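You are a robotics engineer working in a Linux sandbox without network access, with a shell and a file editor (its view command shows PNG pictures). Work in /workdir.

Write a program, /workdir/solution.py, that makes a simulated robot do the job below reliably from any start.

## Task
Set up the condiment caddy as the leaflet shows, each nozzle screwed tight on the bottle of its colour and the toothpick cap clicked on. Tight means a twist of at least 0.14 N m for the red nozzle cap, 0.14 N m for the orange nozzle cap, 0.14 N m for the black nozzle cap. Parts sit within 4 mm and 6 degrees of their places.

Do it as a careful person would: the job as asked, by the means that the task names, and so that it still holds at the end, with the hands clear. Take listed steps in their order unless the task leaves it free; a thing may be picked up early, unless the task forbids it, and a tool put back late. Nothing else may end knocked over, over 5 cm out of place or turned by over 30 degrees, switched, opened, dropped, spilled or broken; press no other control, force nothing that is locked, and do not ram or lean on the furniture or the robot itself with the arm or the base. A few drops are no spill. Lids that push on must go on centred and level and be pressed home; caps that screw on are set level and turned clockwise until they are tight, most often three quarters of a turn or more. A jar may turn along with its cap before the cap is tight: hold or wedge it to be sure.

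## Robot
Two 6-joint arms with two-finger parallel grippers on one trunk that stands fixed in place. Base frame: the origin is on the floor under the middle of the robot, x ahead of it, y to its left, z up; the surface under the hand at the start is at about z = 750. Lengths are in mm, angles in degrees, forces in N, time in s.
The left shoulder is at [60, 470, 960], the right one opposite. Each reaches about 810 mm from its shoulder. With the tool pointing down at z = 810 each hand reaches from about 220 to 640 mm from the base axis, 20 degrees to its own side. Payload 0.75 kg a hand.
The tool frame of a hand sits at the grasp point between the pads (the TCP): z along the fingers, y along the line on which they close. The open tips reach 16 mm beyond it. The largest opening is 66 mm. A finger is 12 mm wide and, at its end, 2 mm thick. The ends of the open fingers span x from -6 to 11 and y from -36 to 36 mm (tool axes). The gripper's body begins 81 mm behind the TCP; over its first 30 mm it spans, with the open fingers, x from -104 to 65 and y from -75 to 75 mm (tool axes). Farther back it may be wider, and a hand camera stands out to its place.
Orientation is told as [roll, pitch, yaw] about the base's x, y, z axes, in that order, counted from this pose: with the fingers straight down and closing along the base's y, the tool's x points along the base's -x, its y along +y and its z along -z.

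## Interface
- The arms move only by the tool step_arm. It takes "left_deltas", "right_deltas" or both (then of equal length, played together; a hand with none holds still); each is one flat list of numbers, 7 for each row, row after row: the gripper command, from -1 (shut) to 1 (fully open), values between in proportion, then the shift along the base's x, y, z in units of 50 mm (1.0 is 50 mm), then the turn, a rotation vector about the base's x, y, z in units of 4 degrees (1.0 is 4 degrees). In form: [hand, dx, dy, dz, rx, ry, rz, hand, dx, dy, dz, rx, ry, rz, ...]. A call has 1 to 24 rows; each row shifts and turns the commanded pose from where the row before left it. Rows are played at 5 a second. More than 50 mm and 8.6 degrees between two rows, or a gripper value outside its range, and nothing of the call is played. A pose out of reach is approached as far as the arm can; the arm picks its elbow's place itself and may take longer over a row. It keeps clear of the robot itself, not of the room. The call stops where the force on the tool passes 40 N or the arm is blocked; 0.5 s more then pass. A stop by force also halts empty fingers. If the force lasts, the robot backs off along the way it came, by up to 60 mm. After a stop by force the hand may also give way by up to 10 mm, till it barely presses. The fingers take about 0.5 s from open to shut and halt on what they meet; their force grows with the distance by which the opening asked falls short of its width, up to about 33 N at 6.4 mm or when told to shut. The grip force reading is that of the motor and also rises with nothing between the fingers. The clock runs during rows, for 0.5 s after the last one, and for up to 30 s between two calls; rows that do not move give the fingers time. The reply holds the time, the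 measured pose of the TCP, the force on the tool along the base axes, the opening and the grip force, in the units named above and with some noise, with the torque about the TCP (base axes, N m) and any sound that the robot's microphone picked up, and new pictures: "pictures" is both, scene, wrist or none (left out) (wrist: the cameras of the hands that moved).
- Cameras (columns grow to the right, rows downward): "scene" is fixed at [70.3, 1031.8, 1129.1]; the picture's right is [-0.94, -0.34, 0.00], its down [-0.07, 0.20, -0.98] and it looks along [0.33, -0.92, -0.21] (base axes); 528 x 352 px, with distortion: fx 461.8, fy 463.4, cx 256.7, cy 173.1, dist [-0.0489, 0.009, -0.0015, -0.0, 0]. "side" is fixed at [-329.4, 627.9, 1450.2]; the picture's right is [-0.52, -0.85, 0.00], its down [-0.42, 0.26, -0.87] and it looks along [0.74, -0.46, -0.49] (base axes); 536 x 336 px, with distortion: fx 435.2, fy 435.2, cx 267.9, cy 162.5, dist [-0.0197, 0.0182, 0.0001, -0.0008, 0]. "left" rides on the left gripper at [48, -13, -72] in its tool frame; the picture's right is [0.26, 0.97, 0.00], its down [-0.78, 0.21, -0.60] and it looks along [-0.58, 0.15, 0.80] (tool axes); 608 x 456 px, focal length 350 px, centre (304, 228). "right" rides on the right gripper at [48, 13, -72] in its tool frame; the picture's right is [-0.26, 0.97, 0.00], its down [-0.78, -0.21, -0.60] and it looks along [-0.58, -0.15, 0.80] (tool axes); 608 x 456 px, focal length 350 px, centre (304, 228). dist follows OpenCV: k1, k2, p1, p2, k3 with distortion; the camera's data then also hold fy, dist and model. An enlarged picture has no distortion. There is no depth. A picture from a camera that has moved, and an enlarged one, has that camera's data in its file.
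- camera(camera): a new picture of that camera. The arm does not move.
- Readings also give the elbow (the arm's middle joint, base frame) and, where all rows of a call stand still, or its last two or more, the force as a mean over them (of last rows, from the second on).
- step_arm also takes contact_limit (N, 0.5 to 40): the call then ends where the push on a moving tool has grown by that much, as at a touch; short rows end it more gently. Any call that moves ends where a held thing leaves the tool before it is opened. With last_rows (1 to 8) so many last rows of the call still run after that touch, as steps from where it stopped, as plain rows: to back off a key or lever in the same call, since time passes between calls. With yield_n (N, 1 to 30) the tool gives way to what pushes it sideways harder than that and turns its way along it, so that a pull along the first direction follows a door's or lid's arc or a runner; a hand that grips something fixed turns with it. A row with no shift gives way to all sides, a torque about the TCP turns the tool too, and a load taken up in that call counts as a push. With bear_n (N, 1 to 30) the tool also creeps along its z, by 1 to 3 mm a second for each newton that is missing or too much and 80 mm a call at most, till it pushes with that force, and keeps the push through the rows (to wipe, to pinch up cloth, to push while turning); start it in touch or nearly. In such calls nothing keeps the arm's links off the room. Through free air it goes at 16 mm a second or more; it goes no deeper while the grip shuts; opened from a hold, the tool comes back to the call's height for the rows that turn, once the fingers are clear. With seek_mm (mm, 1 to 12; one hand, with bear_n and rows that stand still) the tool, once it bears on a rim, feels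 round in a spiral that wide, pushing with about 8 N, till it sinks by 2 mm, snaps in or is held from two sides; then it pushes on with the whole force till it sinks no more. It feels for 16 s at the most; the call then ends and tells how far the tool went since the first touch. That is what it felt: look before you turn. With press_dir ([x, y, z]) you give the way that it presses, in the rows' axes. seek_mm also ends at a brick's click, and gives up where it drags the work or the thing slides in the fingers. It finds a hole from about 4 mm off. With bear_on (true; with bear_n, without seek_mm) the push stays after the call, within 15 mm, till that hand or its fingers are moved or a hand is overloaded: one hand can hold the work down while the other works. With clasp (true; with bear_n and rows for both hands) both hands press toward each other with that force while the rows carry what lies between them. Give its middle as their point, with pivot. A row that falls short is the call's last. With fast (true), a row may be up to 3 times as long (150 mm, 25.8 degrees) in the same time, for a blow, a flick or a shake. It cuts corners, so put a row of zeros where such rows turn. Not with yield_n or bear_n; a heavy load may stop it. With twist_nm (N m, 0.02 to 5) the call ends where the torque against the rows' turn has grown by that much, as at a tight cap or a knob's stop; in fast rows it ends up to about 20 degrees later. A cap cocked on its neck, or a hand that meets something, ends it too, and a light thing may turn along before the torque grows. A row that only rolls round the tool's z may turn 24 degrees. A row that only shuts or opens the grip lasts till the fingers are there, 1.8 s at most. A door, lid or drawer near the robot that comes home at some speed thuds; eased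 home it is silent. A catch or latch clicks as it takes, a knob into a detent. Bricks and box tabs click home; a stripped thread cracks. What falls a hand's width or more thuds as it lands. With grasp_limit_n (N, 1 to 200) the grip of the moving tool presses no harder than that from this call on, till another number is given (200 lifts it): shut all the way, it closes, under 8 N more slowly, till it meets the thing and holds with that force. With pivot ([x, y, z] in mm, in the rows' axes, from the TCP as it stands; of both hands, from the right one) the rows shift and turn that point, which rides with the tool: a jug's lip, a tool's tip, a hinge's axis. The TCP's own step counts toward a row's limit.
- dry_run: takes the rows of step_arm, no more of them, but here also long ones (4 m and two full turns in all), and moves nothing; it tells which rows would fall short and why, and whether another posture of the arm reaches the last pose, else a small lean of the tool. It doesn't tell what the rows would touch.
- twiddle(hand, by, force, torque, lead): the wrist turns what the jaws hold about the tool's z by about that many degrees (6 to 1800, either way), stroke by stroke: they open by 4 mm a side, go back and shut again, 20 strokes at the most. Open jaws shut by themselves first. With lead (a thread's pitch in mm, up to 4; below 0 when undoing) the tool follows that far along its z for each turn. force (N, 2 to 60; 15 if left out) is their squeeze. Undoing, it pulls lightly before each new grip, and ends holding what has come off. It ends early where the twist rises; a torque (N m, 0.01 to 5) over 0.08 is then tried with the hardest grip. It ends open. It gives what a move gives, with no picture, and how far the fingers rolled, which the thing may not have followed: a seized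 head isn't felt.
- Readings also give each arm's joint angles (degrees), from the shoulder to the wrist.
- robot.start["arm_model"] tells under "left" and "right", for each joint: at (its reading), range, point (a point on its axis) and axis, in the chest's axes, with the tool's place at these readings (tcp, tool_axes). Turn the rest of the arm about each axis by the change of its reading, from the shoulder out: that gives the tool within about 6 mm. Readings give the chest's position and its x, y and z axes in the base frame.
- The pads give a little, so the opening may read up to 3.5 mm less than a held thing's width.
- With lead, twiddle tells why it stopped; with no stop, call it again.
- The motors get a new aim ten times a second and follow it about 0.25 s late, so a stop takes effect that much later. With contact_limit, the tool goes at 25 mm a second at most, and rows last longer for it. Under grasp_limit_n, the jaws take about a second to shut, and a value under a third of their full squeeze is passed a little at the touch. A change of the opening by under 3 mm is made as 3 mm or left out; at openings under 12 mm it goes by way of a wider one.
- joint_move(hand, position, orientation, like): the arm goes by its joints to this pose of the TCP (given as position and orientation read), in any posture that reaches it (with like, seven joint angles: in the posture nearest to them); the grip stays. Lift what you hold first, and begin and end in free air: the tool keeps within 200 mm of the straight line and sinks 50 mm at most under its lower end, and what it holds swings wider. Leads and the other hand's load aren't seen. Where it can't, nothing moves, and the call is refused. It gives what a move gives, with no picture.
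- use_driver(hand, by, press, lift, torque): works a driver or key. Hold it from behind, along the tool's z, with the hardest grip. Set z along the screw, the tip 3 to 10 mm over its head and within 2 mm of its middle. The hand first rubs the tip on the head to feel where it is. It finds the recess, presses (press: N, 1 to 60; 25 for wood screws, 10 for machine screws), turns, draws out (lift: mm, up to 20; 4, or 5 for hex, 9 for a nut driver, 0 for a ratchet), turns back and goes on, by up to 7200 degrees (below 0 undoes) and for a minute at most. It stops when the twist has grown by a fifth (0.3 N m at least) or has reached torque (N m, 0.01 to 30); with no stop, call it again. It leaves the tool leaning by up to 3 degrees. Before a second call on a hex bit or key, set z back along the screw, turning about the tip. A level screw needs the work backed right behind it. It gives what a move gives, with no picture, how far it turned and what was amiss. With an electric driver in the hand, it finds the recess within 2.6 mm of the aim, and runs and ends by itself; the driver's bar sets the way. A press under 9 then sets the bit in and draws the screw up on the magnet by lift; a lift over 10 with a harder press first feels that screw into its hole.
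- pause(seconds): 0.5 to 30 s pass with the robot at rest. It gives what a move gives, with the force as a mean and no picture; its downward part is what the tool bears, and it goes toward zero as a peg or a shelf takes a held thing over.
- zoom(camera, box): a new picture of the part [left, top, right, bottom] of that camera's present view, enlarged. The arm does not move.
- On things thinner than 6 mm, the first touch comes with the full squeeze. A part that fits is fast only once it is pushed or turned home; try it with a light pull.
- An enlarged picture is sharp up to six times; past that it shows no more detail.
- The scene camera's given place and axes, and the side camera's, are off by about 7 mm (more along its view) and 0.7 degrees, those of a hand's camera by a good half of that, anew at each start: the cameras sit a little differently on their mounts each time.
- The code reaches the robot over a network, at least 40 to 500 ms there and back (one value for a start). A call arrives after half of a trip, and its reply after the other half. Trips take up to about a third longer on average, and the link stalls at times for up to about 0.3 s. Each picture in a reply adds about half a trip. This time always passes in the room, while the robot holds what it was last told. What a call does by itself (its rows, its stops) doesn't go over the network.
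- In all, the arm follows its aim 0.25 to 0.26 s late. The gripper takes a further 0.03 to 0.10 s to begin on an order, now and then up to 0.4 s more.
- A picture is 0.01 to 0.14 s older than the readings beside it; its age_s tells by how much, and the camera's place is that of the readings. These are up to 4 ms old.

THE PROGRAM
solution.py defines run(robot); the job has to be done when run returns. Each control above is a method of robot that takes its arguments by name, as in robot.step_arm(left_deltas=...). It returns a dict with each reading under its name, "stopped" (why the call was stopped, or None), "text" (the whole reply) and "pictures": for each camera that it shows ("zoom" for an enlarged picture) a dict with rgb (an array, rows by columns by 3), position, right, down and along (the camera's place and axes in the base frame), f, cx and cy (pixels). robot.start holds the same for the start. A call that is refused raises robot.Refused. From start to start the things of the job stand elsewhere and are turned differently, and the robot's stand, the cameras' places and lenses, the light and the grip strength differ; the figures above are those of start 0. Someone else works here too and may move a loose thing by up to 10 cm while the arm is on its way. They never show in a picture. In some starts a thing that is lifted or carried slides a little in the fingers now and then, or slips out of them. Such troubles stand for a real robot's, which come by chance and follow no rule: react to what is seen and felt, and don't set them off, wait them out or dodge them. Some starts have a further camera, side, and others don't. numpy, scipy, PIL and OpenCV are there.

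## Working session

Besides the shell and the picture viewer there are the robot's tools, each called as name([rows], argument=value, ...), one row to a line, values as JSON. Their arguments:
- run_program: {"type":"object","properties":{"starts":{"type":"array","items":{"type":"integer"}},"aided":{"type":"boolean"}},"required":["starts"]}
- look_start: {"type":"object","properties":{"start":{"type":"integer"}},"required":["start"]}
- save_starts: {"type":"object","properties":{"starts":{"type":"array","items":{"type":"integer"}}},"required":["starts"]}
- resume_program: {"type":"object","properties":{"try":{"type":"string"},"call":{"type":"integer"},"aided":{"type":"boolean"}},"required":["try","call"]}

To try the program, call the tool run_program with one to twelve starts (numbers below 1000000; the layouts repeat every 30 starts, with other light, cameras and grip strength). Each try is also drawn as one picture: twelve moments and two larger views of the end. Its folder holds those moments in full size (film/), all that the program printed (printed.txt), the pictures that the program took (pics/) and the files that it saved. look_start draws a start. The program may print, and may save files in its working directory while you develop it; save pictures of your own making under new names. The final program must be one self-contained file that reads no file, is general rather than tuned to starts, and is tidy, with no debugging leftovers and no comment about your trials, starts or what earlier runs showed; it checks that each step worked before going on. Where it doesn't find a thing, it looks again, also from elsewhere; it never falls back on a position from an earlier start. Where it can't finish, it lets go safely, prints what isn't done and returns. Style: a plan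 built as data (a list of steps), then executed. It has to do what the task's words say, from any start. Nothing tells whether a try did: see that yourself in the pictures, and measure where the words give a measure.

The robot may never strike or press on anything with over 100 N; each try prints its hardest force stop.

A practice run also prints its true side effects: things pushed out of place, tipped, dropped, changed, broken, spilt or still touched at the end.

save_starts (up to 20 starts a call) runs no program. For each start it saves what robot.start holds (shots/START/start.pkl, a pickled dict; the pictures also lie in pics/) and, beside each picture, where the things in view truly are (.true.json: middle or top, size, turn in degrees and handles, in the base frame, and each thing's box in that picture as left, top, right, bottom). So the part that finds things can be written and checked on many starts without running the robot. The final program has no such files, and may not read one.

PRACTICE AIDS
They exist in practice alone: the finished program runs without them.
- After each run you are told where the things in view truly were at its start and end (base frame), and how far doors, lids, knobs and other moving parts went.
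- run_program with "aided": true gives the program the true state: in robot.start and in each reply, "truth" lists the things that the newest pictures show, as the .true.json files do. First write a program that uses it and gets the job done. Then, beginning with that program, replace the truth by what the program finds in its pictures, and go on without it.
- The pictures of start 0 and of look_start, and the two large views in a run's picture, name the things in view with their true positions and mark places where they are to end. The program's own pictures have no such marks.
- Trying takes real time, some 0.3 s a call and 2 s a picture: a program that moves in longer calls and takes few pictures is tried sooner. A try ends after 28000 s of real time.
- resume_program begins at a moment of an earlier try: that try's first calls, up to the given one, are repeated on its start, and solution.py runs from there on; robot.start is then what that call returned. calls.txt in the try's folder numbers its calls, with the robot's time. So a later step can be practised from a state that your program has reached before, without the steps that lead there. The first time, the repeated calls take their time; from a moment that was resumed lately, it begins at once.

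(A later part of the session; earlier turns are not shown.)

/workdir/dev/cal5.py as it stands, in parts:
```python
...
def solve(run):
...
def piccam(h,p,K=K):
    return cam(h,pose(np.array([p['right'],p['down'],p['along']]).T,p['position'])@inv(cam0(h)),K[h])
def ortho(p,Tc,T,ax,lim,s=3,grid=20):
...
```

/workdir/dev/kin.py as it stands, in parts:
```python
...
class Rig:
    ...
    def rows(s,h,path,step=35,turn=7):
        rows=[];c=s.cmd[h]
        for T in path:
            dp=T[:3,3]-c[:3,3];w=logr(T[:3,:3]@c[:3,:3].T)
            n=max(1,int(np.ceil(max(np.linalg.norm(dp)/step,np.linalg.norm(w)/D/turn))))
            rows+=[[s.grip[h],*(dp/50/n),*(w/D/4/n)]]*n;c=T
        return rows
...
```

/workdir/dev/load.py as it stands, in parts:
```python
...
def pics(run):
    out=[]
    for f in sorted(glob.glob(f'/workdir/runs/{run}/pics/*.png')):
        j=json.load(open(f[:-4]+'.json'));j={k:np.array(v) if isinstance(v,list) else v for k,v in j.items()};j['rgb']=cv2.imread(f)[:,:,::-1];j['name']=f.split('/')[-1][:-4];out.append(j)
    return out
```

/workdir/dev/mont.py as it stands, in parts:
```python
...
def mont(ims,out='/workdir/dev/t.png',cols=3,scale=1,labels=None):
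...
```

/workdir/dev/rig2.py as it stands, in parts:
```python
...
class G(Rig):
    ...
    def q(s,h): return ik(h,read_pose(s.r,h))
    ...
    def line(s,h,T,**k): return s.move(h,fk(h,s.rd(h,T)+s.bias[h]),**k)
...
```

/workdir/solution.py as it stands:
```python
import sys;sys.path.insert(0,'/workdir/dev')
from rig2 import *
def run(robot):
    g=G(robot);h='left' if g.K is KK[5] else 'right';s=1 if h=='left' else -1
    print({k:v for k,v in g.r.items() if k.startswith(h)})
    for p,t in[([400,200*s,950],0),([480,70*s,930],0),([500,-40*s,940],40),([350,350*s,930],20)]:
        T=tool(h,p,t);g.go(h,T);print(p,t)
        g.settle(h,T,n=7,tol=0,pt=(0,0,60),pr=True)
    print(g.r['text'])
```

```bash
cd /workdir/dev; cat > t3.py <<'E'
from cal5 import *;from load import *;from mont import *
P=pics('007_start5')[4:]
idx=[0,2,6,7,8,9,15,16,17,21,22,24,27,28,30,33,34,36,39,40]
ims=[cv2.resize((255*(P[i]['rgb']/255)**.7).astype('u1'),(380,int(380*P[i]['rgb'].shape[0]/P[i]['rgb'].shape[1])),interpolation=cv2.INTER_AREA) for i in idx]
print([P[i]['rgb'].shape for i in idx[:3]],P[0]['f'])
mont(ims,cols=5,labels=idx)
E
python3 t3.py
```

```text
[(456, 608, 3), (456, 608, 3), (456, 608, 3)] 831.8
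```

View /workdir/dev/t.png

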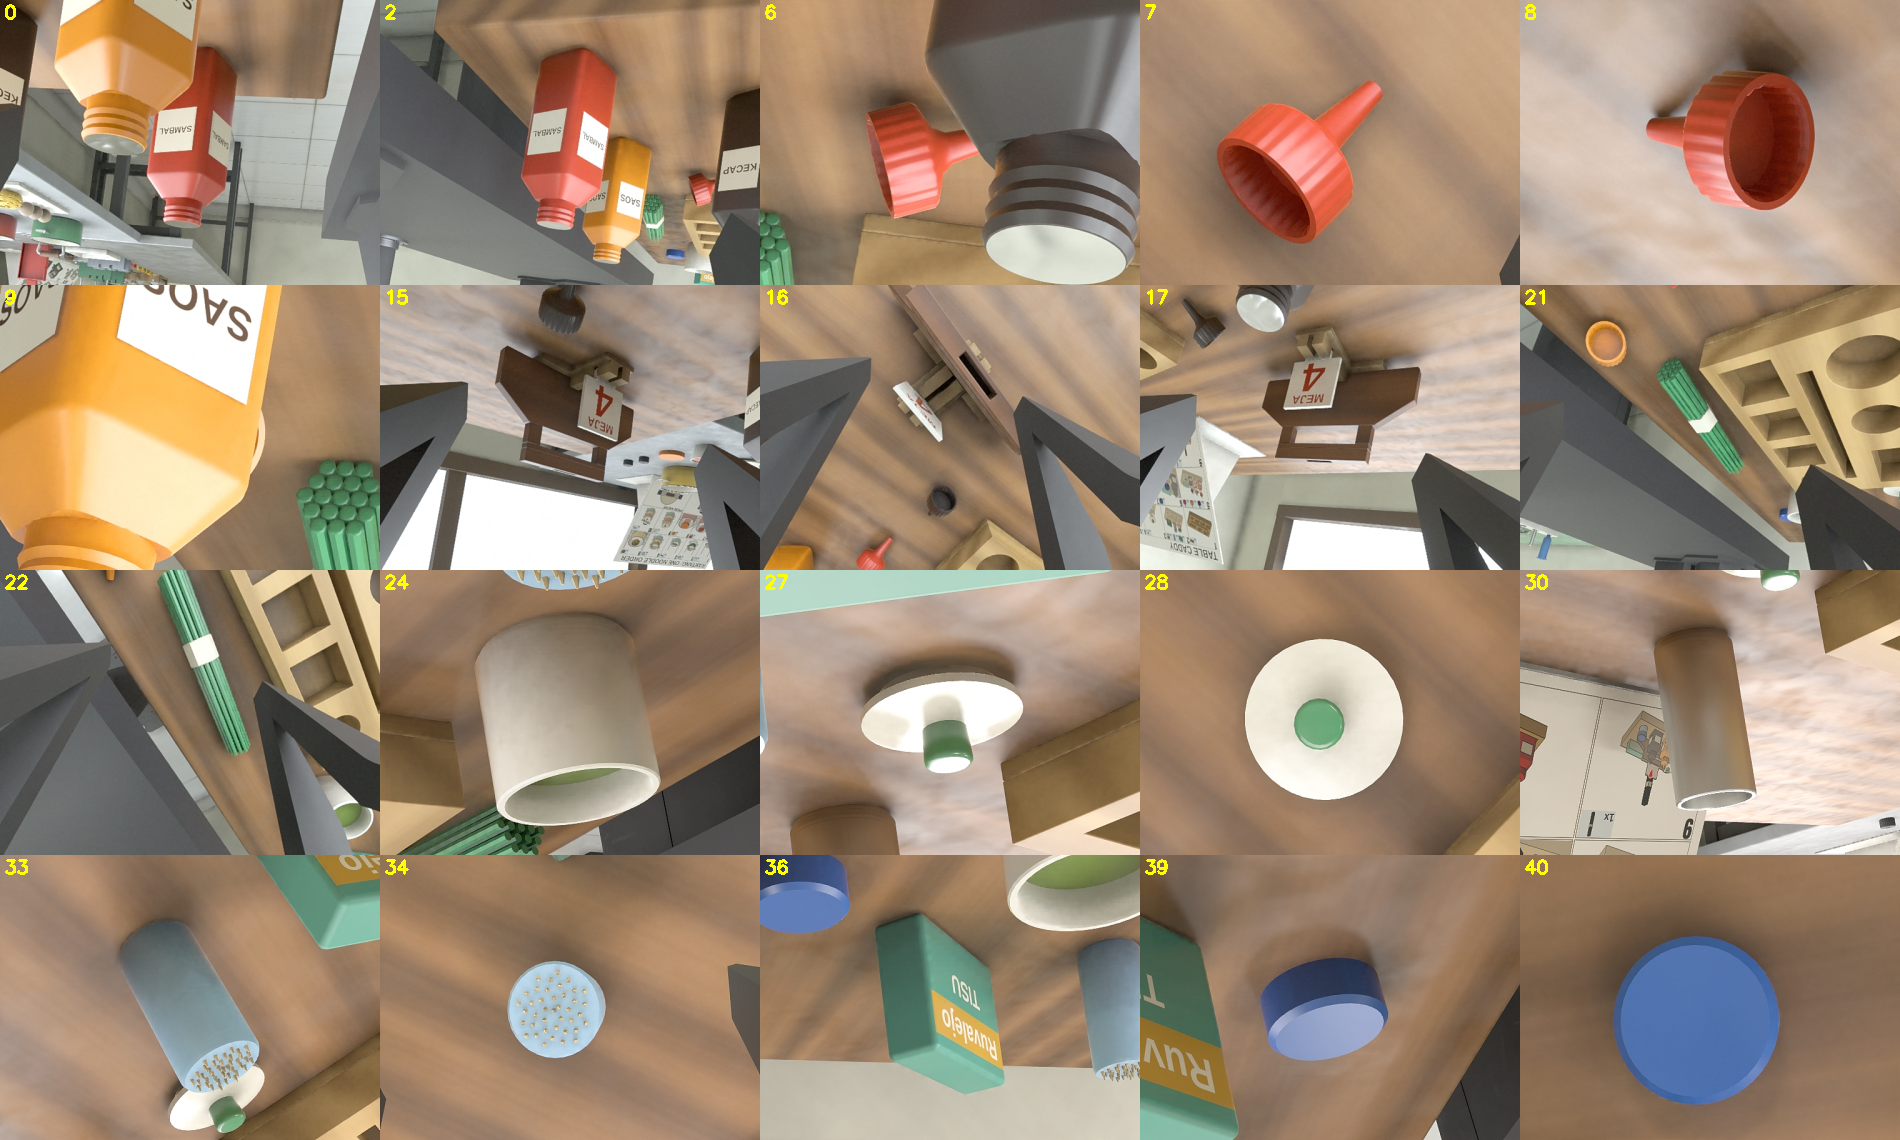

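```bash
mkdir -p /workdir/src; cd /workdir/src; cat > 00_head.py <<'E'
"""Sets up the condiment caddy with two arms, guided by the hand cameras.

Lengths are in mm and angles in radians; a pose is a 4 x 4 matrix in the base frame.
"""
import itertools
from dataclasses import dataclass, field

import cv2
import numpy as np
from scipy.optimize import least_squares
from scipy.spatial import ConvexHull
from scipy.spatial.transform import Rotation

DEG = np.pi / 180
TABLE = 750.0
UP = np.array([0.0, 0.0, 1.0])
RANDOM = np.random.default_rng(0)


class Trouble(Exception):
    """A step did not go as it should."""


E
cat > 10_geometry.py <<'E'
# ---------------------------------------------------------------- geometry

def rot(vector):
    return cv2.Rodrigues(np.asarray(vector, float))[0]


def rotvec(R):
    return Rotation.from_matrix(R).as_rotvec()


def rx(a):
    c, s = np.cos(a), np.sin(a)
    return np.array([[1, 0, 0], [0, c, -s], [0, s, c]])


def ry(a):
    c, s = np.cos(a), np.sin(a)
    return np.array([[c, 0, s], [0, 1, 0], [-s, 0, c]])


def rz(a):
    c, s = np.cos(a), np.sin(a)
    return np.array([[c, -s, 0], [s, c, 0], [0, 0, 1]])


def pose(R=None, p=(0, 0, 0)):
    T = np.eye(4)
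    if R is not None:
        T[:3, :3] = R
    T[:3, 3] = p
    return T


def inverse(T):
    return pose(T[:3, :3].T, -T[:3, :3].T @ T[:3, 3])


def apply(T, points):
    return np.asarray(points, float) @ T[:3, :3].T + T[:3, 3]


def shifted(T, shift):
    return pose(T[:3, :3], T[:3, 3] + shift)


def turned(T, R, about):
    return pose(R @ T[:3, :3], about + R @ (T[:3, 3] - about))


def norm(v):
    return np.linalg.norm(v, axis=-1)


def unit(v):
    return v / np.maximum(np.linalg.norm(v, axis=-1, keepdims=True), 1e-9)


def angle(a, b):
    return np.arccos(np.clip(unit(a) @ unit(b), -1, 1))


def wrap(a, period=2 * np.pi):
    return (a + period / 2) % period - period / 2


def heading(v):
    return np.arctan2(v[1], v[0])


def swing(a, b):
    """The shortest rotation that takes direction a to direction b."""
    return rot(unit(np.cross(a, b)) * angle(a, b))


def blend(A, B, t):
    R = rot(t * rotvec(B[:3, :3] @ A[:3, :3].T)) @ A[:3, :3]
    return pose(R, A[:3, 3] + t * (B[:3, 3] - A[:3, 3]))


E
cat > 20_shapes.py <<'E'
# ---------------------------------------------------------------- shapes

def ring(z, hx, hy=None, corner=None, x=0.0, y=0.0):
    """A level rectangle with rounded corners, or a circle if only hx is given."""
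    if hy is None:
        a = np.arange(48) * 7.5 * DEG
        return np.c_[x + hx * np.cos(a), y + hx * np.sin(a), np.full(48, z)]
    points = []
    for quarter, (sx, sy) in enumerate([(1, 1), (-1, 1), (-1, -1), (1, -1)]):
        for a in (quarter + np.linspace(0, 1, 7 if corner else 1)) * np.pi / 2:
            points.append([x + sx * (hx - corner) + corner * np.cos(a),
                           y + sy * (hy - corner) + corner * np.sin(a), z])
    return np.array(points)


def lathe(*profile):
    return np.vstack([ring(z, radius) for z, radius in profile])


def box(xs, ys, zs):
    return np.array(list(itertools.product(xs, ys, zs)), float)


def slab(outline, half):
    """An outline in x and z, made thick along y."""
    return np.array([[x, y, z] for x, z in outline for y in (-half, half)], float)


def samples(a, b, step):
    """Points along a segment, each with the piece of the segment that it stands for."""
    n = max(1, int(round(norm(b - a) / step)))
    return a + (np.arange(n)[:, None] + 0.5) / n * (b - a), np.tile((b - a) / n, (n, 1))


class Shape:
    """A union of convex solids, with the lines on it that a camera may see.

    marks are closed lines on the surface, each with the normal of the face that it lies on.
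    """

    def __init__(self, solids, marks=(), step=2.5):
        self.solids, self.planes, lines = solids, [], []
        for corners in solids:
            hull = ConvexHull(corners)
            normals = hull.equations[:, :3]
            self.planes.append(np.unique(hull.equations.round(3), axis=0))
            for face, neighbours in enumerate(hull.neighbors):
                for k, other in enumerate(neighbours):
                    if face < other and normals[face] @ normals[other] < 0.9999:
                        a, b = corners[np.delete(hull.simplices[face], k)]
                        lines.append((a, b, normals[face], normals[other],
                                      normals[face] @ normals[other] < 0.6))
        for loop, normal in marks:
            for a, b in zip(loop, np.roll(loop, 1, axis=0)):
                lines.append((a, b, normal, normal, True))
        pieces = [samples(a, b, step) for a, b, *_ in lines]
        counts = [len(points) for points, _ in pieces]
        self.points = np.vstack([points for points, _ in pieces])
        self.tangents = np.vstack([tangents for _, tangents in pieces])
        self.left, self.right, self.sharp = (
            np.repeat([line[k] for line in lines], counts, axis=0) for k in (2, 3, 4))
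        corners = np.vstack(solids)
        self.low, self.high = corners.min(axis=0), corners.max(axis=0)
        self.middle = (self.low + self.high) / 2
        self.radius = norm(corners - self.middle).max()

    def hides(self, points, eye, shrink):
        """Which points are hidden from the eye; all in the shape's own frame."""
        hidden = np.zeros(len(points), bool)
        rays = eye - points
        along = np.clip(((self.middle - points) * rays).sum(1) / (rays * rays).sum(1), 0, 1)
        near = np.flatnonzero(
            norm(points + along[:, None] * rays - self.middle) < self.radius + abs(shrink))
        for planes in self.planes if len(near) else ():
            height = points[near] @ planes[:, :3].T + planes[:, 3] + shrink
            slope = rays[near] @ planes[:, :3].T
            crossing = -height / np.where(abs(slope) < 1e-9, 1e-9, slope)
            enter = np.where(slope < 0, crossing, 0).max(axis=1)
            leave = np.where(slope >= 0, crossing, 1).min(axis=1)
            hidden[near] |= np.maximum(enter, 0) < np.minimum(leave, 1)
        return hidden


E
cat > 40_edges.py <<'E'
# ---------------------------------------------------------------- fitting shapes to pictures

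class View:
    """A picture with its camera's pose and the things that stand in front of the camera."""

    def __init__(self, picture, camera, screens=()):
        self.rgb = picture["rgb"]
        self.image = cv2.GaussianBlur(self.rgb.astype(np.float32), (0, 0), 0.7)
        self.focal = picture["f"]
        self.centre = np.array([picture["cx"], picture["cy"]]) - 0.5
        self.size = np.array(self.rgb.shape[1::-1])
        self.camera = camera
        self.screens = list(screens)

    def project(self, points):
        """Pixels and depths of points in the base frame."""
        local = (points - self.camera[:3, 3]) @ self.camera[:3, :3]
        depth = local[..., 2]
        return self.centre + self.focal * local[..., :2] / np.maximum(depth, 1)[..., None], depth

    def inside(self, pixels, margin=3):
        return ((pixels > margin) & (pixels < self.size - 1 - margin)).all(axis=-1)

    def clear(self, points, others=()):
        """Which points neither the hand nor the other things hide."""
        seen = np.ones(len(points), bool)
        for shape, T in itertools.chain(self.screens, others):
            back = inverse(T)
            seen &= ~shape.hides(apply(back, points), apply(back, self.camera[:3, 3]), -0.8)
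        return seen


def lookup(image, pixels):
    pixels = pixels.astype(np.float32)
    return cv2.remap(image, pixels[..., 0], pixels[..., 1], cv2.INTER_LINEAR,
                     borderMode=cv2.BORDER_REPLICATE)


@dataclass
class Contour:
    """The lines of a shape that a view should show, as points."""
    points: np.ndarray
    pixels: np.ndarray
    across: np.ndarray
    slope: np.ndarray
    weight: np.ndarray
    outer: np.ndarray


def contour(view, shape, T, others=(), most=350):
    eye = apply(inverse(T), view.camera[:3, 3])
    rays = unit(eye - shape.points)
    left, right = (shape.left * rays).sum(1), (shape.right * rays).sum(1)
    outer = left * right < 0
    index = np.flatnonzero(outer | (shape.sharp & (left > 0.08) & (right > 0.08)))
    pixels, depth = view.project(apply(T, shape.points[index]))
    index = index[view.inside(pixels) & (depth > 20)]
    index = index[~shape.hides(shape.points[index], eye, 0.15)]
    index = index[view.clear(apply(T, shape.points[index]), others)]
    thinning = max(1.0, len(index) / most)
    index = index[np.arange(0, len(index) - 0.5, thinning).astype(int)]
    points = apply(T, shape.points[index])
    pixels, depth = view.project(points)
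    step = view.project(points + 0.01 * shape.tangents[index] @ T[:3, :3].T)[0] - pixels
    across = unit(step[:, ::-1] * [-1, 1])
    sideways = -(across * (pixels - view.centre)).sum(1)
    gradient = np.c_[across * view.focal, sideways] / depth[:, None] @ view.camera[:3, :3].T
    slope = np.c_[gradient, np.cross(points - apply(T, shape.middle), gradient)]
    weight = np.minimum(1, 100 * norm(step) * thinning / 5)
    return Contour(shape.points[index], pixels, across, slope, weight, outer[index])


def edges_across(view, lines, reach, count=6):
    """Offsets and strengths of the clearest edges that run beside each point of a contour."""
    offsets = np.arange(-reach - 1.5, reach + 1.6, 0.5)
    along = lines.across[:, None, ::-1] * [-1, 1]
    grid = lines.pixels[:, None] + offsets[None, :, None] * lines.across[:, None]
    before, middle, after = (lookup(view.image, grid + s * along) for s in (-1.3, 0, 1.3))
    values = (before + middle + after) / 3
    change = values[:, 2:] - values[:, :-2]
    size = np.sqrt((change ** 2).sum(2) + 3 * change.var(axis=2) * 3)
    lengthwise = norm(after - before)[:, 1:-1] / 2.6
    light = values[:, 1:-1].mean(2) + 40
    a, b, c = size[:, :-2], size[:, 1:-1], size[:, 2:]
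    contrast = np.maximum(b - 1.5 * lengthwise[:, 1:-1], 0) / light[:, 1:-1]
    strength = contrast ** 2 / (contrast ** 2 + 0.07 ** 2) * (1 + np.minimum(contrast, 0.3)) / 1.3
    strength *= (b > a) & (b >= c) & view.inside(grid[:, 2:-2], 1)
    place = offsets[2:-2] + 0.25 * (a - c) / np.minimum(a - 2 * b + c, -1e-6)
    best = np.argsort(-strength, axis=1)[:, :count]
    return np.take_along_axis(place, best, 1), np.take_along_axis(strength, best, 1)


@dataclass
class Fit:
    """support: the share of the expected lines that was found; amount: how much was expected."""
    pose: np.ndarray
    support: float = 0.0
    amount: float = 0.0
    information: np.ndarray = field(default_factory=lambda: np.zeros((6, 6)))


def freedom(xy, z=0.0, lean=0.0, yaw=0.0):
    """How far a pose may be off: shifts and turns along the base's axes."""
    return np.diag([xy, xy, z, lean, lean, yaw])


def search(slope, weight, places, strengths, rounds=6, count=500):
    """The change of pose, in units of its spread, that puts most lines on edges."""
    size = slope.shape[1]
    crowd = np.vstack([np.zeros(size), RANDOM.normal(size=(count, size))])
    reach = norm(slope)
    for level in range(rounds):
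        scale = 0.35 * 0.6 ** level
        width = np.maximum(scale * reach, 0.8)[:, None]
        ticks = np.linspace(-1, 1, 161) * (3 * reach[:, None] + 3)
        table = (strengths[:, None] * np.exp(
            -0.5 * ((ticks[..., None] - places[:, None]) / width[..., None]) ** 2)).max(axis=2)
        column = np.clip(np.rint(80 + 80 * (crowd @ slope.T) / ticks[:, -1]), 0, 160).astype(int)
        score = table[np.arange(len(slope)), column] @ weight / weight.sum()
        order = np.argsort(0.004 * (crowd ** 2).sum(1) - score)
        best = crowd[order[:40]]
        parents = best[RANDOM.integers(40, size=count)]
        spread = scale * RANDOM.uniform(0.2, 1.2, (count, 1))
        crowd = np.vstack([best, parents + spread * RANDOM.normal(size=(count, size))])
    return crowd[0]


def fit(views, shape, T, spread, others=(), passes=(1.0, 0.25, 0.0, 0.0), blur=0.25):
    """Moves a shape, within the given spread, until its lines lie on the pictures' edges."""
    spread = spread[:, norm(spread.T) > 0]
    total, result = np.zeros(spread.shape[1]), Fit(T)
    for share in passes:
        found = [(view, contour(view, shape, T, others)) for view in views]
        found = [(view, lines) for view, lines in found if len(lines.weight) > 5]
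        if not found:
            return Fit(T)
        slope = np.vstack([lines.slope for _, lines in found])
        weight = np.concatenate([lines.weight * np.where(lines.outer, 1, 0.6) for _, lines in found])
        moved = slope @ spread
        reach = np.clip(np.ceil(2.5 * share * np.percentile(norm(moved), 80)), 4, 60)
        places, strengths = (np.vstack(part) for part in
                             zip(*[edges_across(view, lines, reach) for view, lines in found]))
        change = np.zeros_like(total)
        if share:
            change = share * search(moved * share, weight, places, strengths)
        noise = np.hypot(0.45, blur * norm(slope[:, :3]))
        for width in (2.5, 1.8, 1.3, 1.0, 1.0):
            miss = (places - (moved @ change)[:, None]) / noise[:, None]
            match = strengths * np.exp(-0.5 * (miss / (1.3 * width)) ** 2)
            k = match.argmax(axis=1)[:, None]
            match, miss = (np.take_along_axis(x, k, 1)[:, 0] for x in (match, miss))
            trust = weight * match / noise ** 2
            change += np.linalg.solve(moved.T @ (moved * trust[:, None]) + np.eye(len(total)),
                                      moved.T @ (trust * miss * noise) - total - change)
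        total += change
        step = spread @ change
        T = shifted(turned(T, rot(step[3:]), apply(T, shape.middle)), step[:3])
        result = Fit(T, weight @ match / weight.sum(), weight.sum(),
                     slope.T @ (slope * trust[:, None]))
    return result


E
cd /workdir; cat > build.sh <<'E'
#!/bin/bash
# concatenates src/*.py into dev/sol.py; "build.sh final" also writes solution.py
cd /workdir; cat src/*.py > dev/sol.py
[ "$1" = final ] && cp dev/sol.py solution.py
exit 0
E
chmod +x build.sh; ./build.sh
cat > dev/shp.py <<'E'
import json,sys
import cal5,load,mont
from sol import *
np.set_printoptions(suppress=True,linewidth=200,precision=2)
P=load.pics('007_start5')[4:]
V=[View(p,cal5.piccam('left' if i<24 else 'right',p)) for i,p in enumerate(P)]
TR={o['name']:o for o in json.load(open('/workdir/shots/5/pics/000_side.true.json'))} if 0 else None
def draw(v,shape,T,im=None,others=(),col=(0,255,0)):
    if im is None: im=(255*(v.rgb/255)**.7).astype('u1').copy()
    c=contour(v,shape,T,others,most=3000)
    for (x,y),o in zip(c.pixels,c.outer): cv2.circle(im,(int(x*16),int(y*16)),14,col if o else (255,0,255),-1,cv2.LINE_AA,4)
    return im
def tune(views,make,x,T,spread,free=None,its=5,reach=10,pr=True):
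    """fits shape parameters x (dict) and pose; make(x)->Shape"""
    names=list(free or x);B=spread[:,norm(spread.T)>0]
    for it in range(its):
        S=make(**x);Sd=[make(**{**x,n:x[n]+.002}) for n in names];rows=[];pl=[];st=[];w=[];no=[]
        from scipy.spatial import cKDTree
        trees=[cKDTree(np.c_[s.points,s.left+s.right]) for s in Sd];t0=cKDTree(S.points)
        for v in views:
            c=contour(v,S,T,most=600)
            if len(c.weight)<5: continue
            i0=t0.query(c.points)[1];key=np.c_[c.points,(S.left+S.right)[i0]]
            dP=[(s.points[t.query(key)[1]]-c.points)/.002 for s,t in zip(Sd,trees)]
            dP=[np.where(norm(d)[:,None]<3,d,0)@T[:3,:3].T for d in dP]
            rows.append(np.c_[c.slope@B,np.array([(d*c.slope[:,:3]).sum(1) for d in dP]).T*1.5]);a,b=edges_across(v,c,reach);pl.append(a);st.append(b);w.append(c.weight*np.where(c.outer,1,.6));no.append(np.hypot(.5,.2*norm(c.slope[:,:3])))
        J=np.vstack(rows);pl=np.vstack(pl);st=np.vstack(st);w=np.concatenate(w);no=np.concatenate(no);z=np.zeros(J.shape[1])
        for wd in np.array([3,2,1.5,1,1])*(2 if it<2 else 1):
            m=(pl-(J@z)[:,None])/no[:,None];q=st*np.exp(-.5*(m/1.3/wd)**2);k=q.argmax(1)[:,None];q,m=(np.take_along_axis(a,k,1)[:,0] for a in(q,m));t=w*q/no**2
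            H=J.T@(J*t[:,None])+np.eye(len(z));z+=np.linalg.solve(H,J.T@(t*m*no)-z)
        s=B@z[:B.shape[1]];T=shifted(turned(T,rot(s[3:]),apply(T,S.middle)),s[:3])
        x={**x,**{n:x[n]+1.5*d for n,d in zip(names,z[B.shape[1]:])}}
    sd=np.sqrt(np.diag(np.linalg.inv(H)))[B.shape[1]:]*1.5
    if pr: print(' '.join('%s=%.2f%s'%(n,x[n],'?' if e>.3 else '') for n,e in zip(names,sd)),'| sup %.2f'%(w@q/w.sum()),T[:3,3])
    return x,T
E
cat > dev/t4.py <<'E'
from shp import *
def at(x,y,yaw=0): return pose(rz(yaw*DEG),[x,y,750])
ims=[]
def job(name,idx,make,x,T,sp,show=1,**k):
    vs=[V[i] for i in idx];f=fit(vs,make(**x),T,sp);print(name,'%.2f'%f.support,end=' ')
    x,T=tune(vs,make,x,f.pose,sp@np.diag([1,1,1,1,1,1]) ,**k)
    for v in vs[:show]: ims.append(draw(v,make(**x),T))
job('pot',[24,25,26],lambda r,h,ri,r0:Shape([lathe((0,r0),(h,r))],[(ring(h,ri),UP)]),dict(r=27,h=52,ri=24,r0=27),at(326,-236),freedom(2))
job('cup',[30,31,32],lambda r,h,ri,r0:Shape([lathe((0,r0),(h,r))],[(ring(h,ri),UP)]),dict(r=22,h=90,ri=20,r0=22),at(566,-188),freedom(2))
job('jar',[33,34,35],lambda r,h,r0:Shape([lathe((0,r0),(h,r))]),dict(r=16,h=62,r0=16),at(430,-370),freedom(2))
job('jcap',[39,40,41],lambda r,h,rt,h1:Shape([lathe((0,r),(h1,r),(h,rt))]),dict(r=19,h=15,rt=17.2,h1=13.5),at(263,-336),freedom(2))
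job('lid',[27,28,29],lambda rp,z1,z2,r,rk,h,rt:Shape([lathe((0,rp),(z1,rp)),lathe((z1,r),(z2,r)),lathe((z2,rk),(h-1.2,rk),(h,rt))]),dict(rp=23,z1=6,z2=9,r=27.5,rk=8,h=26,rt=7),at(461,-241),freedom(2))
job('tissue',[36,37,38],lambda a,b,c,h,e:Shape([np.vstack([ring(0,a-e,b-e,c-e+.5),ring(e*.3,a-e*.3,b-e*.3,c),ring(e,a,b,c),ring(h-e,a,b,c),ring(h-e*.3,a-e*.3,b-e*.3,c),ring(h,a-e,b-e,c-e+.5)])]),dict(a=38,b=12,c=3,h=62,e=2.5),at(341,-383,-40),freedom(2,yaw=.03))
mont.mont(ims,cols=3)
E
cd dev; time python3 t4.py
```

```text
pot 0.57 r=26.95 h=52.39 ri=24.51 r0=26.87 | sup 0.57 [ 325.68 -236.69  750.  ]
cup 0.58 r=21.83 h=90.49 ri=19.52 r0=22.11 | sup 0.60 [ 566.56 -188.22  750.  ]
jar 0.60 r=15.85 h=62.28 r0=16.06 | sup 0.58 [ 430.29 -369.86  750.  ]
jcap 0.73 r=18.90 h=15.36? rt=17.38? h1=13.95 | sup 0.70 [ 263.83 -336.42  750.  ]
lid 0.39 rp=19.99 z1=7.14 z2=10.18 r=27.49 rk=7.86 h=27.80 rt=5.93 | sup 0.59 [ 460.95 -241.46  750.  ]
tissue 0.59 a=38.03 b=11.84 c=2.84 h=63.34 e=3.87 | sup 0.68 [ 341.87 -383.12  750.  ]
real	0m5.778s
user	0m5.573s
sys	0m0.448s
```

View /workdir/dev/t.png

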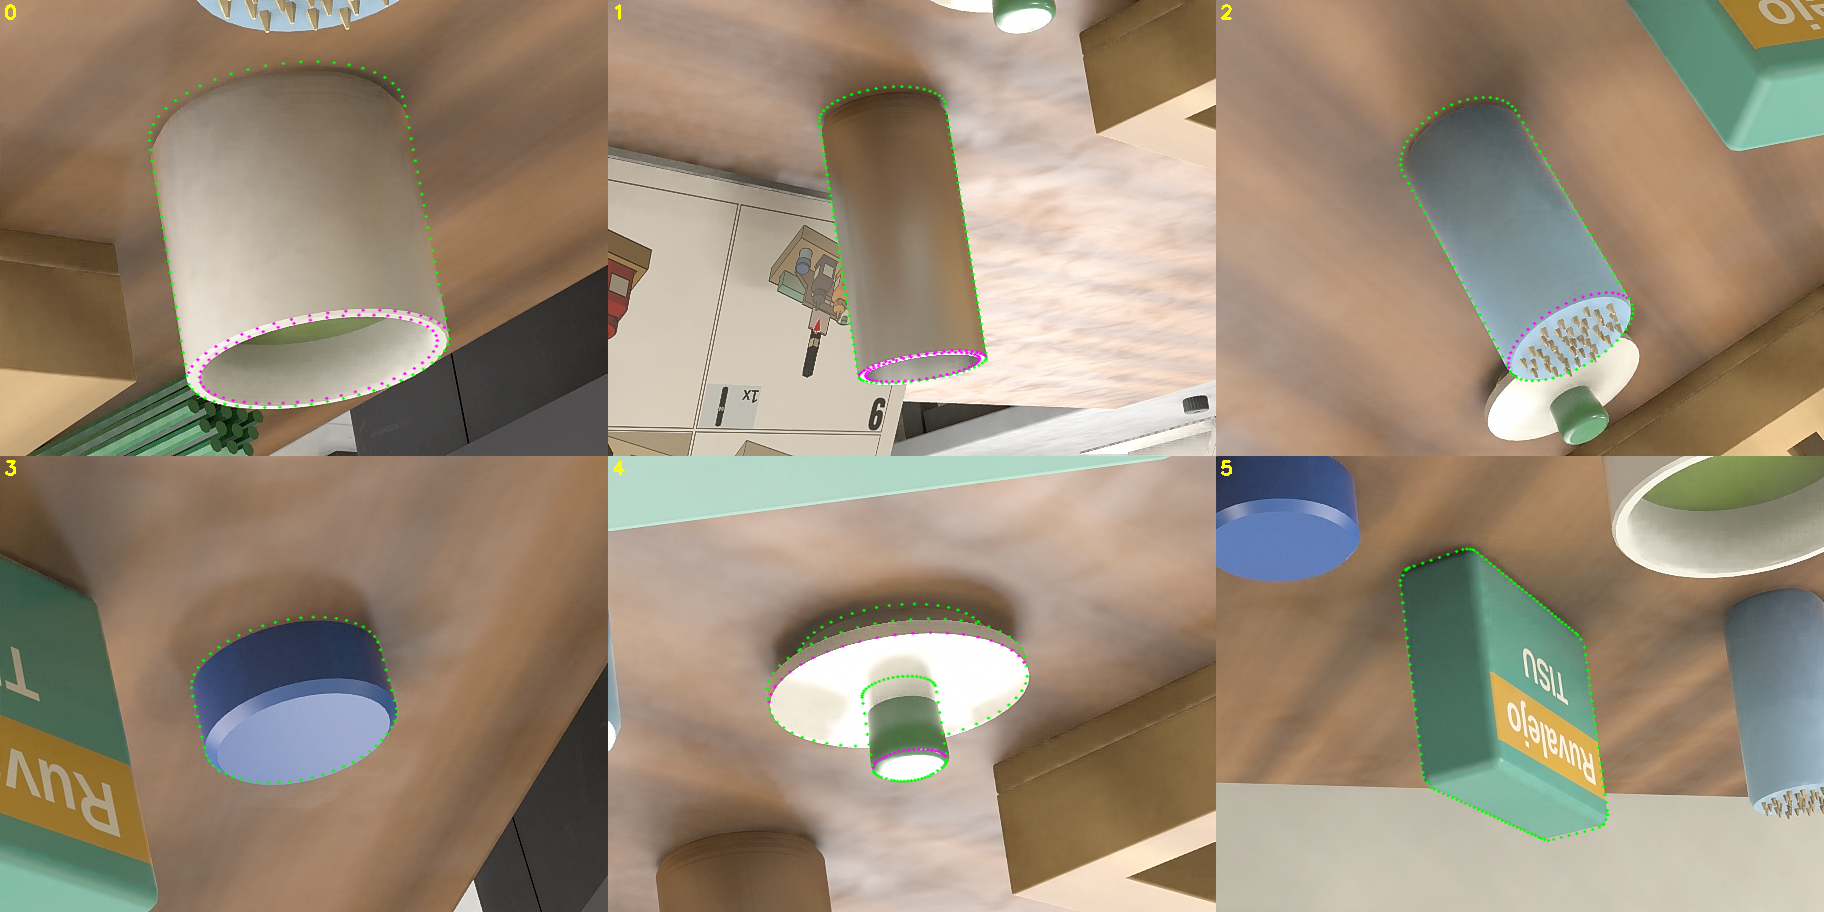

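```bash
cd /workdir/dev; cat > t4.py <<'E'
from shp import *
def at(x,y,yaw=0): return pose(rz(yaw*DEG),[x,y,750.4])
ims=[]
def job(name,idx,make,x,T,sp,show=1,**k):
    vs=[V[i] for i in idx];f=fit(vs,make(**x),T,sp);print(name,'%.2f'%f.support,end=' ')
    x,T=tune(vs,make,x,f.pose,sp,**k)
    for v in vs[:show]: ims.append(draw(v,make(**x),T))
    return T
if __name__=='__main__':
  job('pot',[24,25,26],lambda r,h,ri,r0,c:Shape([lathe((0,r0),(c,r),(h,r))],[(ring(h,ri),UP)]),dict(r=27,h=52,ri=24.5,r0=25,c=2.5),at(326,-236),freedom(2))
  job('cup',[30,31,32],lambda r,h,ri,r0,c:Shape([lathe((0,r0),(c,r),(h,r))],[(ring(h,ri),UP)]),dict(r=22,h=90,ri=19.5,r0=20,c=2),at(566,-188),freedom(2),show=0)
  job('jar',[33,34,35],lambda r,h,r0,c:Shape([lathe((0,r0),(c,r),(h,r))]),dict(r=16,h=62,r0=14,c=2),at(430,-370),freedom(2),show=0)
  job('lid',[27,28,29],lambda rp,z1,z2,r,rk,h,rt,z3:Shape([lathe((0,rp),(z1,rp)),lathe((z1,r),(z2,r)),lathe((z3,rk),(h-1.2,rk),(h,rt))]),dict(rp=22,z1=6,z2=9,r=27.5,rk=8,h=26,rt=7,z3=10),at(461,-241),freedom(2),show=0)
  def bottle(a,c,z1,z2,a2,c2,rn,h,e): return Shape([np.vstack([ring(0,a-e,a-e,c-e),ring(e,a,a,c),ring(z1,a,a,c),ring(z2,a2,a2,c2)]),lathe((z2,rn),(h,rn))])
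  B=dict(a=23,c=7,z1=88,z2=106,a2=14,c2=10,rn=14,h=120,e=2)
  job('red',[2,1,0],bottle,B,at(284,409,-161),freedom(2,yaw=.03),show=2)
  job('orange',[3,4,5,9,0,2],bottle,B,at(282,253,-144),freedom(2,yaw=.03),show=4)
  job('soy',[6],bottle,B,at(414,351,-151),freedom(2,yaw=.03),show=1)
  def noz(r,z1,z2,r2,r3,h): return Shape([lathe((0,r),(z1,r),(z2,r2)),lathe((z2,r2),(h,r3))])
  for s in(1,-1):
    T=job('noz',[7,8,6],noz,dict(r=17,z1=14,z2=21,r2=6,r3=2.5,h=44),pose(rz(-5*DEG)@rx(s*116*DEG),[367,176,762])@pose(None,[0,0,-22]),freedom(2,1,.03,.03),show=1);print(T[:3,2])
  mont.mont(ims,cols=4,scale=.8)
E
time python3 t4.py
```

```text
pot 0.64 r=26.92 h=52.04 ri=24.43 r0=24.69 c=3.06 | sup 0.62 [ 325.65 -236.56  750.4 ]
cup 0.62 r=21.93 h=90.09 ri=19.52 r0=19.20 c=3.27 | sup 0.62 [ 566.51 -188.23  750.4 ]
jar 0.67 r=15.94 h=61.79 r0=14.09 c=2.14 | sup 0.66 [ 430.27 -369.82  750.4 ]
lid 0.49 rp=20.38 z1=6.73 z2=9.76 r=27.49 rk=7.95 h=26.98 rt=7.01 z3=14.18 | sup 0.67 [ 460.98 -241.41  750.4 ]
red 0.32 a=22.83 c=8.56 z1=89.60 z2=104.13 a2=12.45 c2=1.47? rn=12.26 h=120.13 e=2.57 | sup 0.54 [283.62 408.63 750.4 ]
orange 0.32 a=22.93 c=8.45 z1=89.88 z2=103.90 a2=12.83 c2=3.28? rn=12.85 h=120.10 e=3.17 | sup 0.63 [281.85 253.14 750.4 ]
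soy 0.39 a=23.80? c=8.21? z1=89.96? z2=105.44? a2=14.45 c2=9.86? rn=14.75 h=119.98? e=2.00? | sup 0.48 [415.42 353.27 750.4 ]
noz 0.10 r=18.36 z1=10.44 z2=21.21 r2=5.78 r3=4.12? h=42.18? | sup 0.13 [368.3  192.44 772.41]
[-0.2  -0.85 -0.49]
noz 0.08 r=17.18 z1=13.13 z2=15.92 r2=2.18 r3=-0.30? h=44.60? | sup 0.11 [364.32 157.6  772.07]
[ 0.1   0.95 -0.29]
real	0m8.469s
user	0m9.283s
sys	0m0.417s
```

View /workdir/dev/t.png

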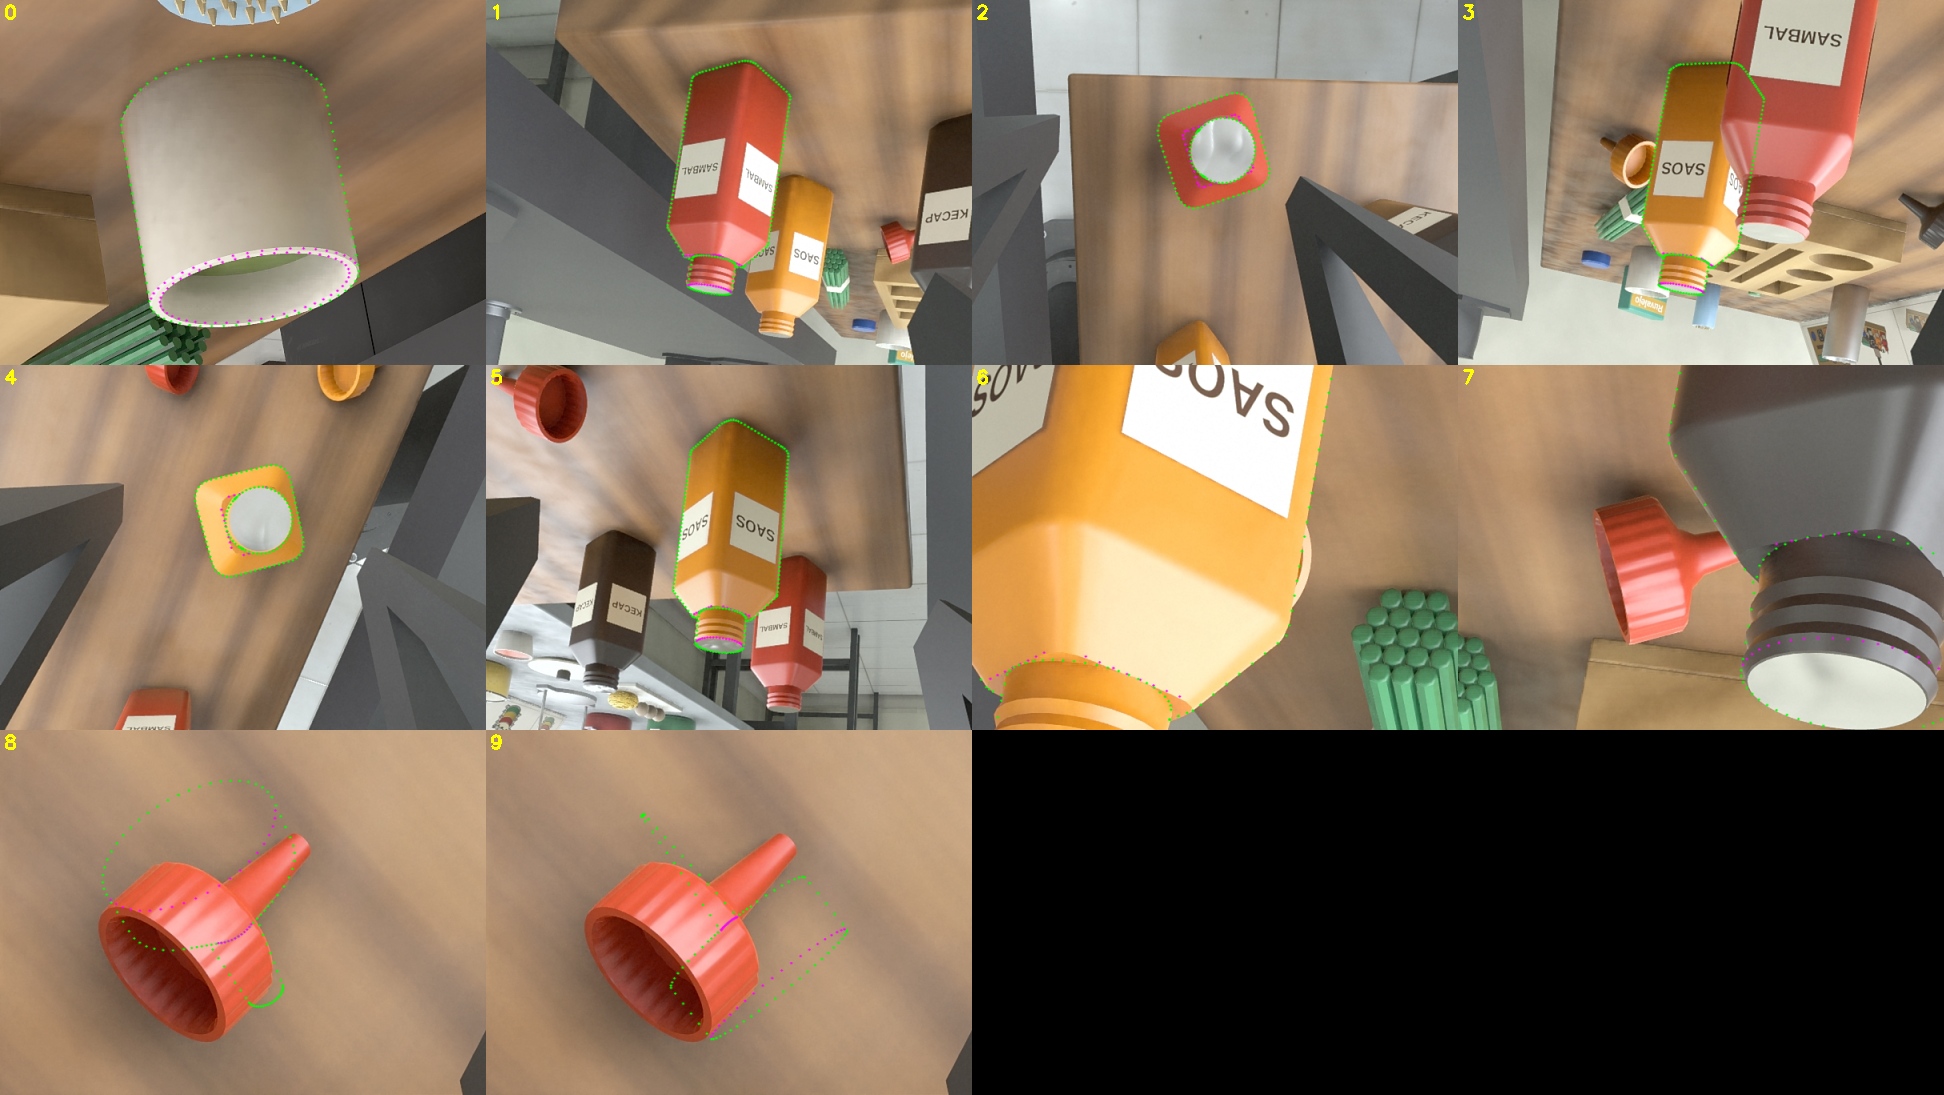

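```bash
cd /workdir/dev; cat > t5.py <<'E'
from t4 import *
def noz(r,z1,r1,z2,r2,r3,h,ri): return Shape([lathe((0,r),(z1,r),(z1+.01,r1),(z2,r2)),lathe((z2,r2),(h,r3))],[(ring(0,ri),-UP)])
X=dict(r=17,z1=15,r1=16.5,z2=20,r2=5.5,r3=2.5,h=44,ri=14.5);S=noz(**X)
for c,idx in[((367,176),[7,8,6]),((244,127),[10,11]),((467,162),[12,13,14])]:
    fs=[fit([V[i] for i in idx],S,pose(rz(a*DEG)@ry(116*DEG),[*c,762.4])@pose(None,[0,0,-22]),freedom(2,1,.03,.15),passes=(1,.2)) for a in range(0,360,20)]
    T=max(fs,key=lambda f:f.support).pose
    T=job('noz',idx,noz,X,T,freedom(2,1,.03,.03),show=2);print(T[:3,2],heading(T[:3,2])/DEG,angle(T[:3,2],UP)/DEG)
mont.mont(ims[:4],cols=4,scale=.75)
import cal5
Th=pose(rz(-101*DEG),[606,247,750.4]);o=[]
for i in(15,17): o.append(cal5.ortho(P[i],V[i].camera,Th@pose(None,[0,-6,0]),(0,2),(-110,110,-5,130),s=3,grid=10))
o.append(cal5.ortho(P[16],V[16].camera,Th@pose(None,[0,0,118]),(0,1),(-110,110,-70,65),s=3,grid=10))
for i in(15,17): o.append(cal5.ortho(P[i],V[i].camera,Th@pose(None,[0,-52,0]),(0,2),(-55,55,-5,85),s=4.5,grid=10))
o.append(cal5.ortho(P[16],V[16].camera,Th@pose(None,[0,0,15]),(0,1),(-110,110,-80,55),s=3,grid=10))
mont.mont(o,out='/workdir/dev/t2.png',cols=3)
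E
time python3 t5.py
```

```text
noz 0.54 r=17.08 z1=14.48 r1=16.50? z2=21.55 r2=5.33 r3=3.00 h=43.71 ri=15.04 | sup 0.58 [346.97 177.8  772.45]
[ 0.9  -0.08 -0.43] -4.940358152303585 115.5049440512379
noz 0.61 r=17.22 z1=14.67 r1=16.50? z2=20.36 r2=5.50 r3=3.12 h=43.90 ri=15.03 | sup 0.72 [258.28 141.64 771.87]
[-0.65 -0.63 -0.43] -135.9434516781469 115.6898401758701
noz 0.56 r=16.97 z1=14.74 r1=16.50? z2=19.97 r2=5.30 r3=2.96 h=43.93 ri=14.82 | sup 0.58 [486.03 166.76 772.33]
[-0.87 -0.21 -0.44] -166.45249828595544 116.12617271476056
real	0m15.880s
user	0m26.345s
sys	0m0.732s
```

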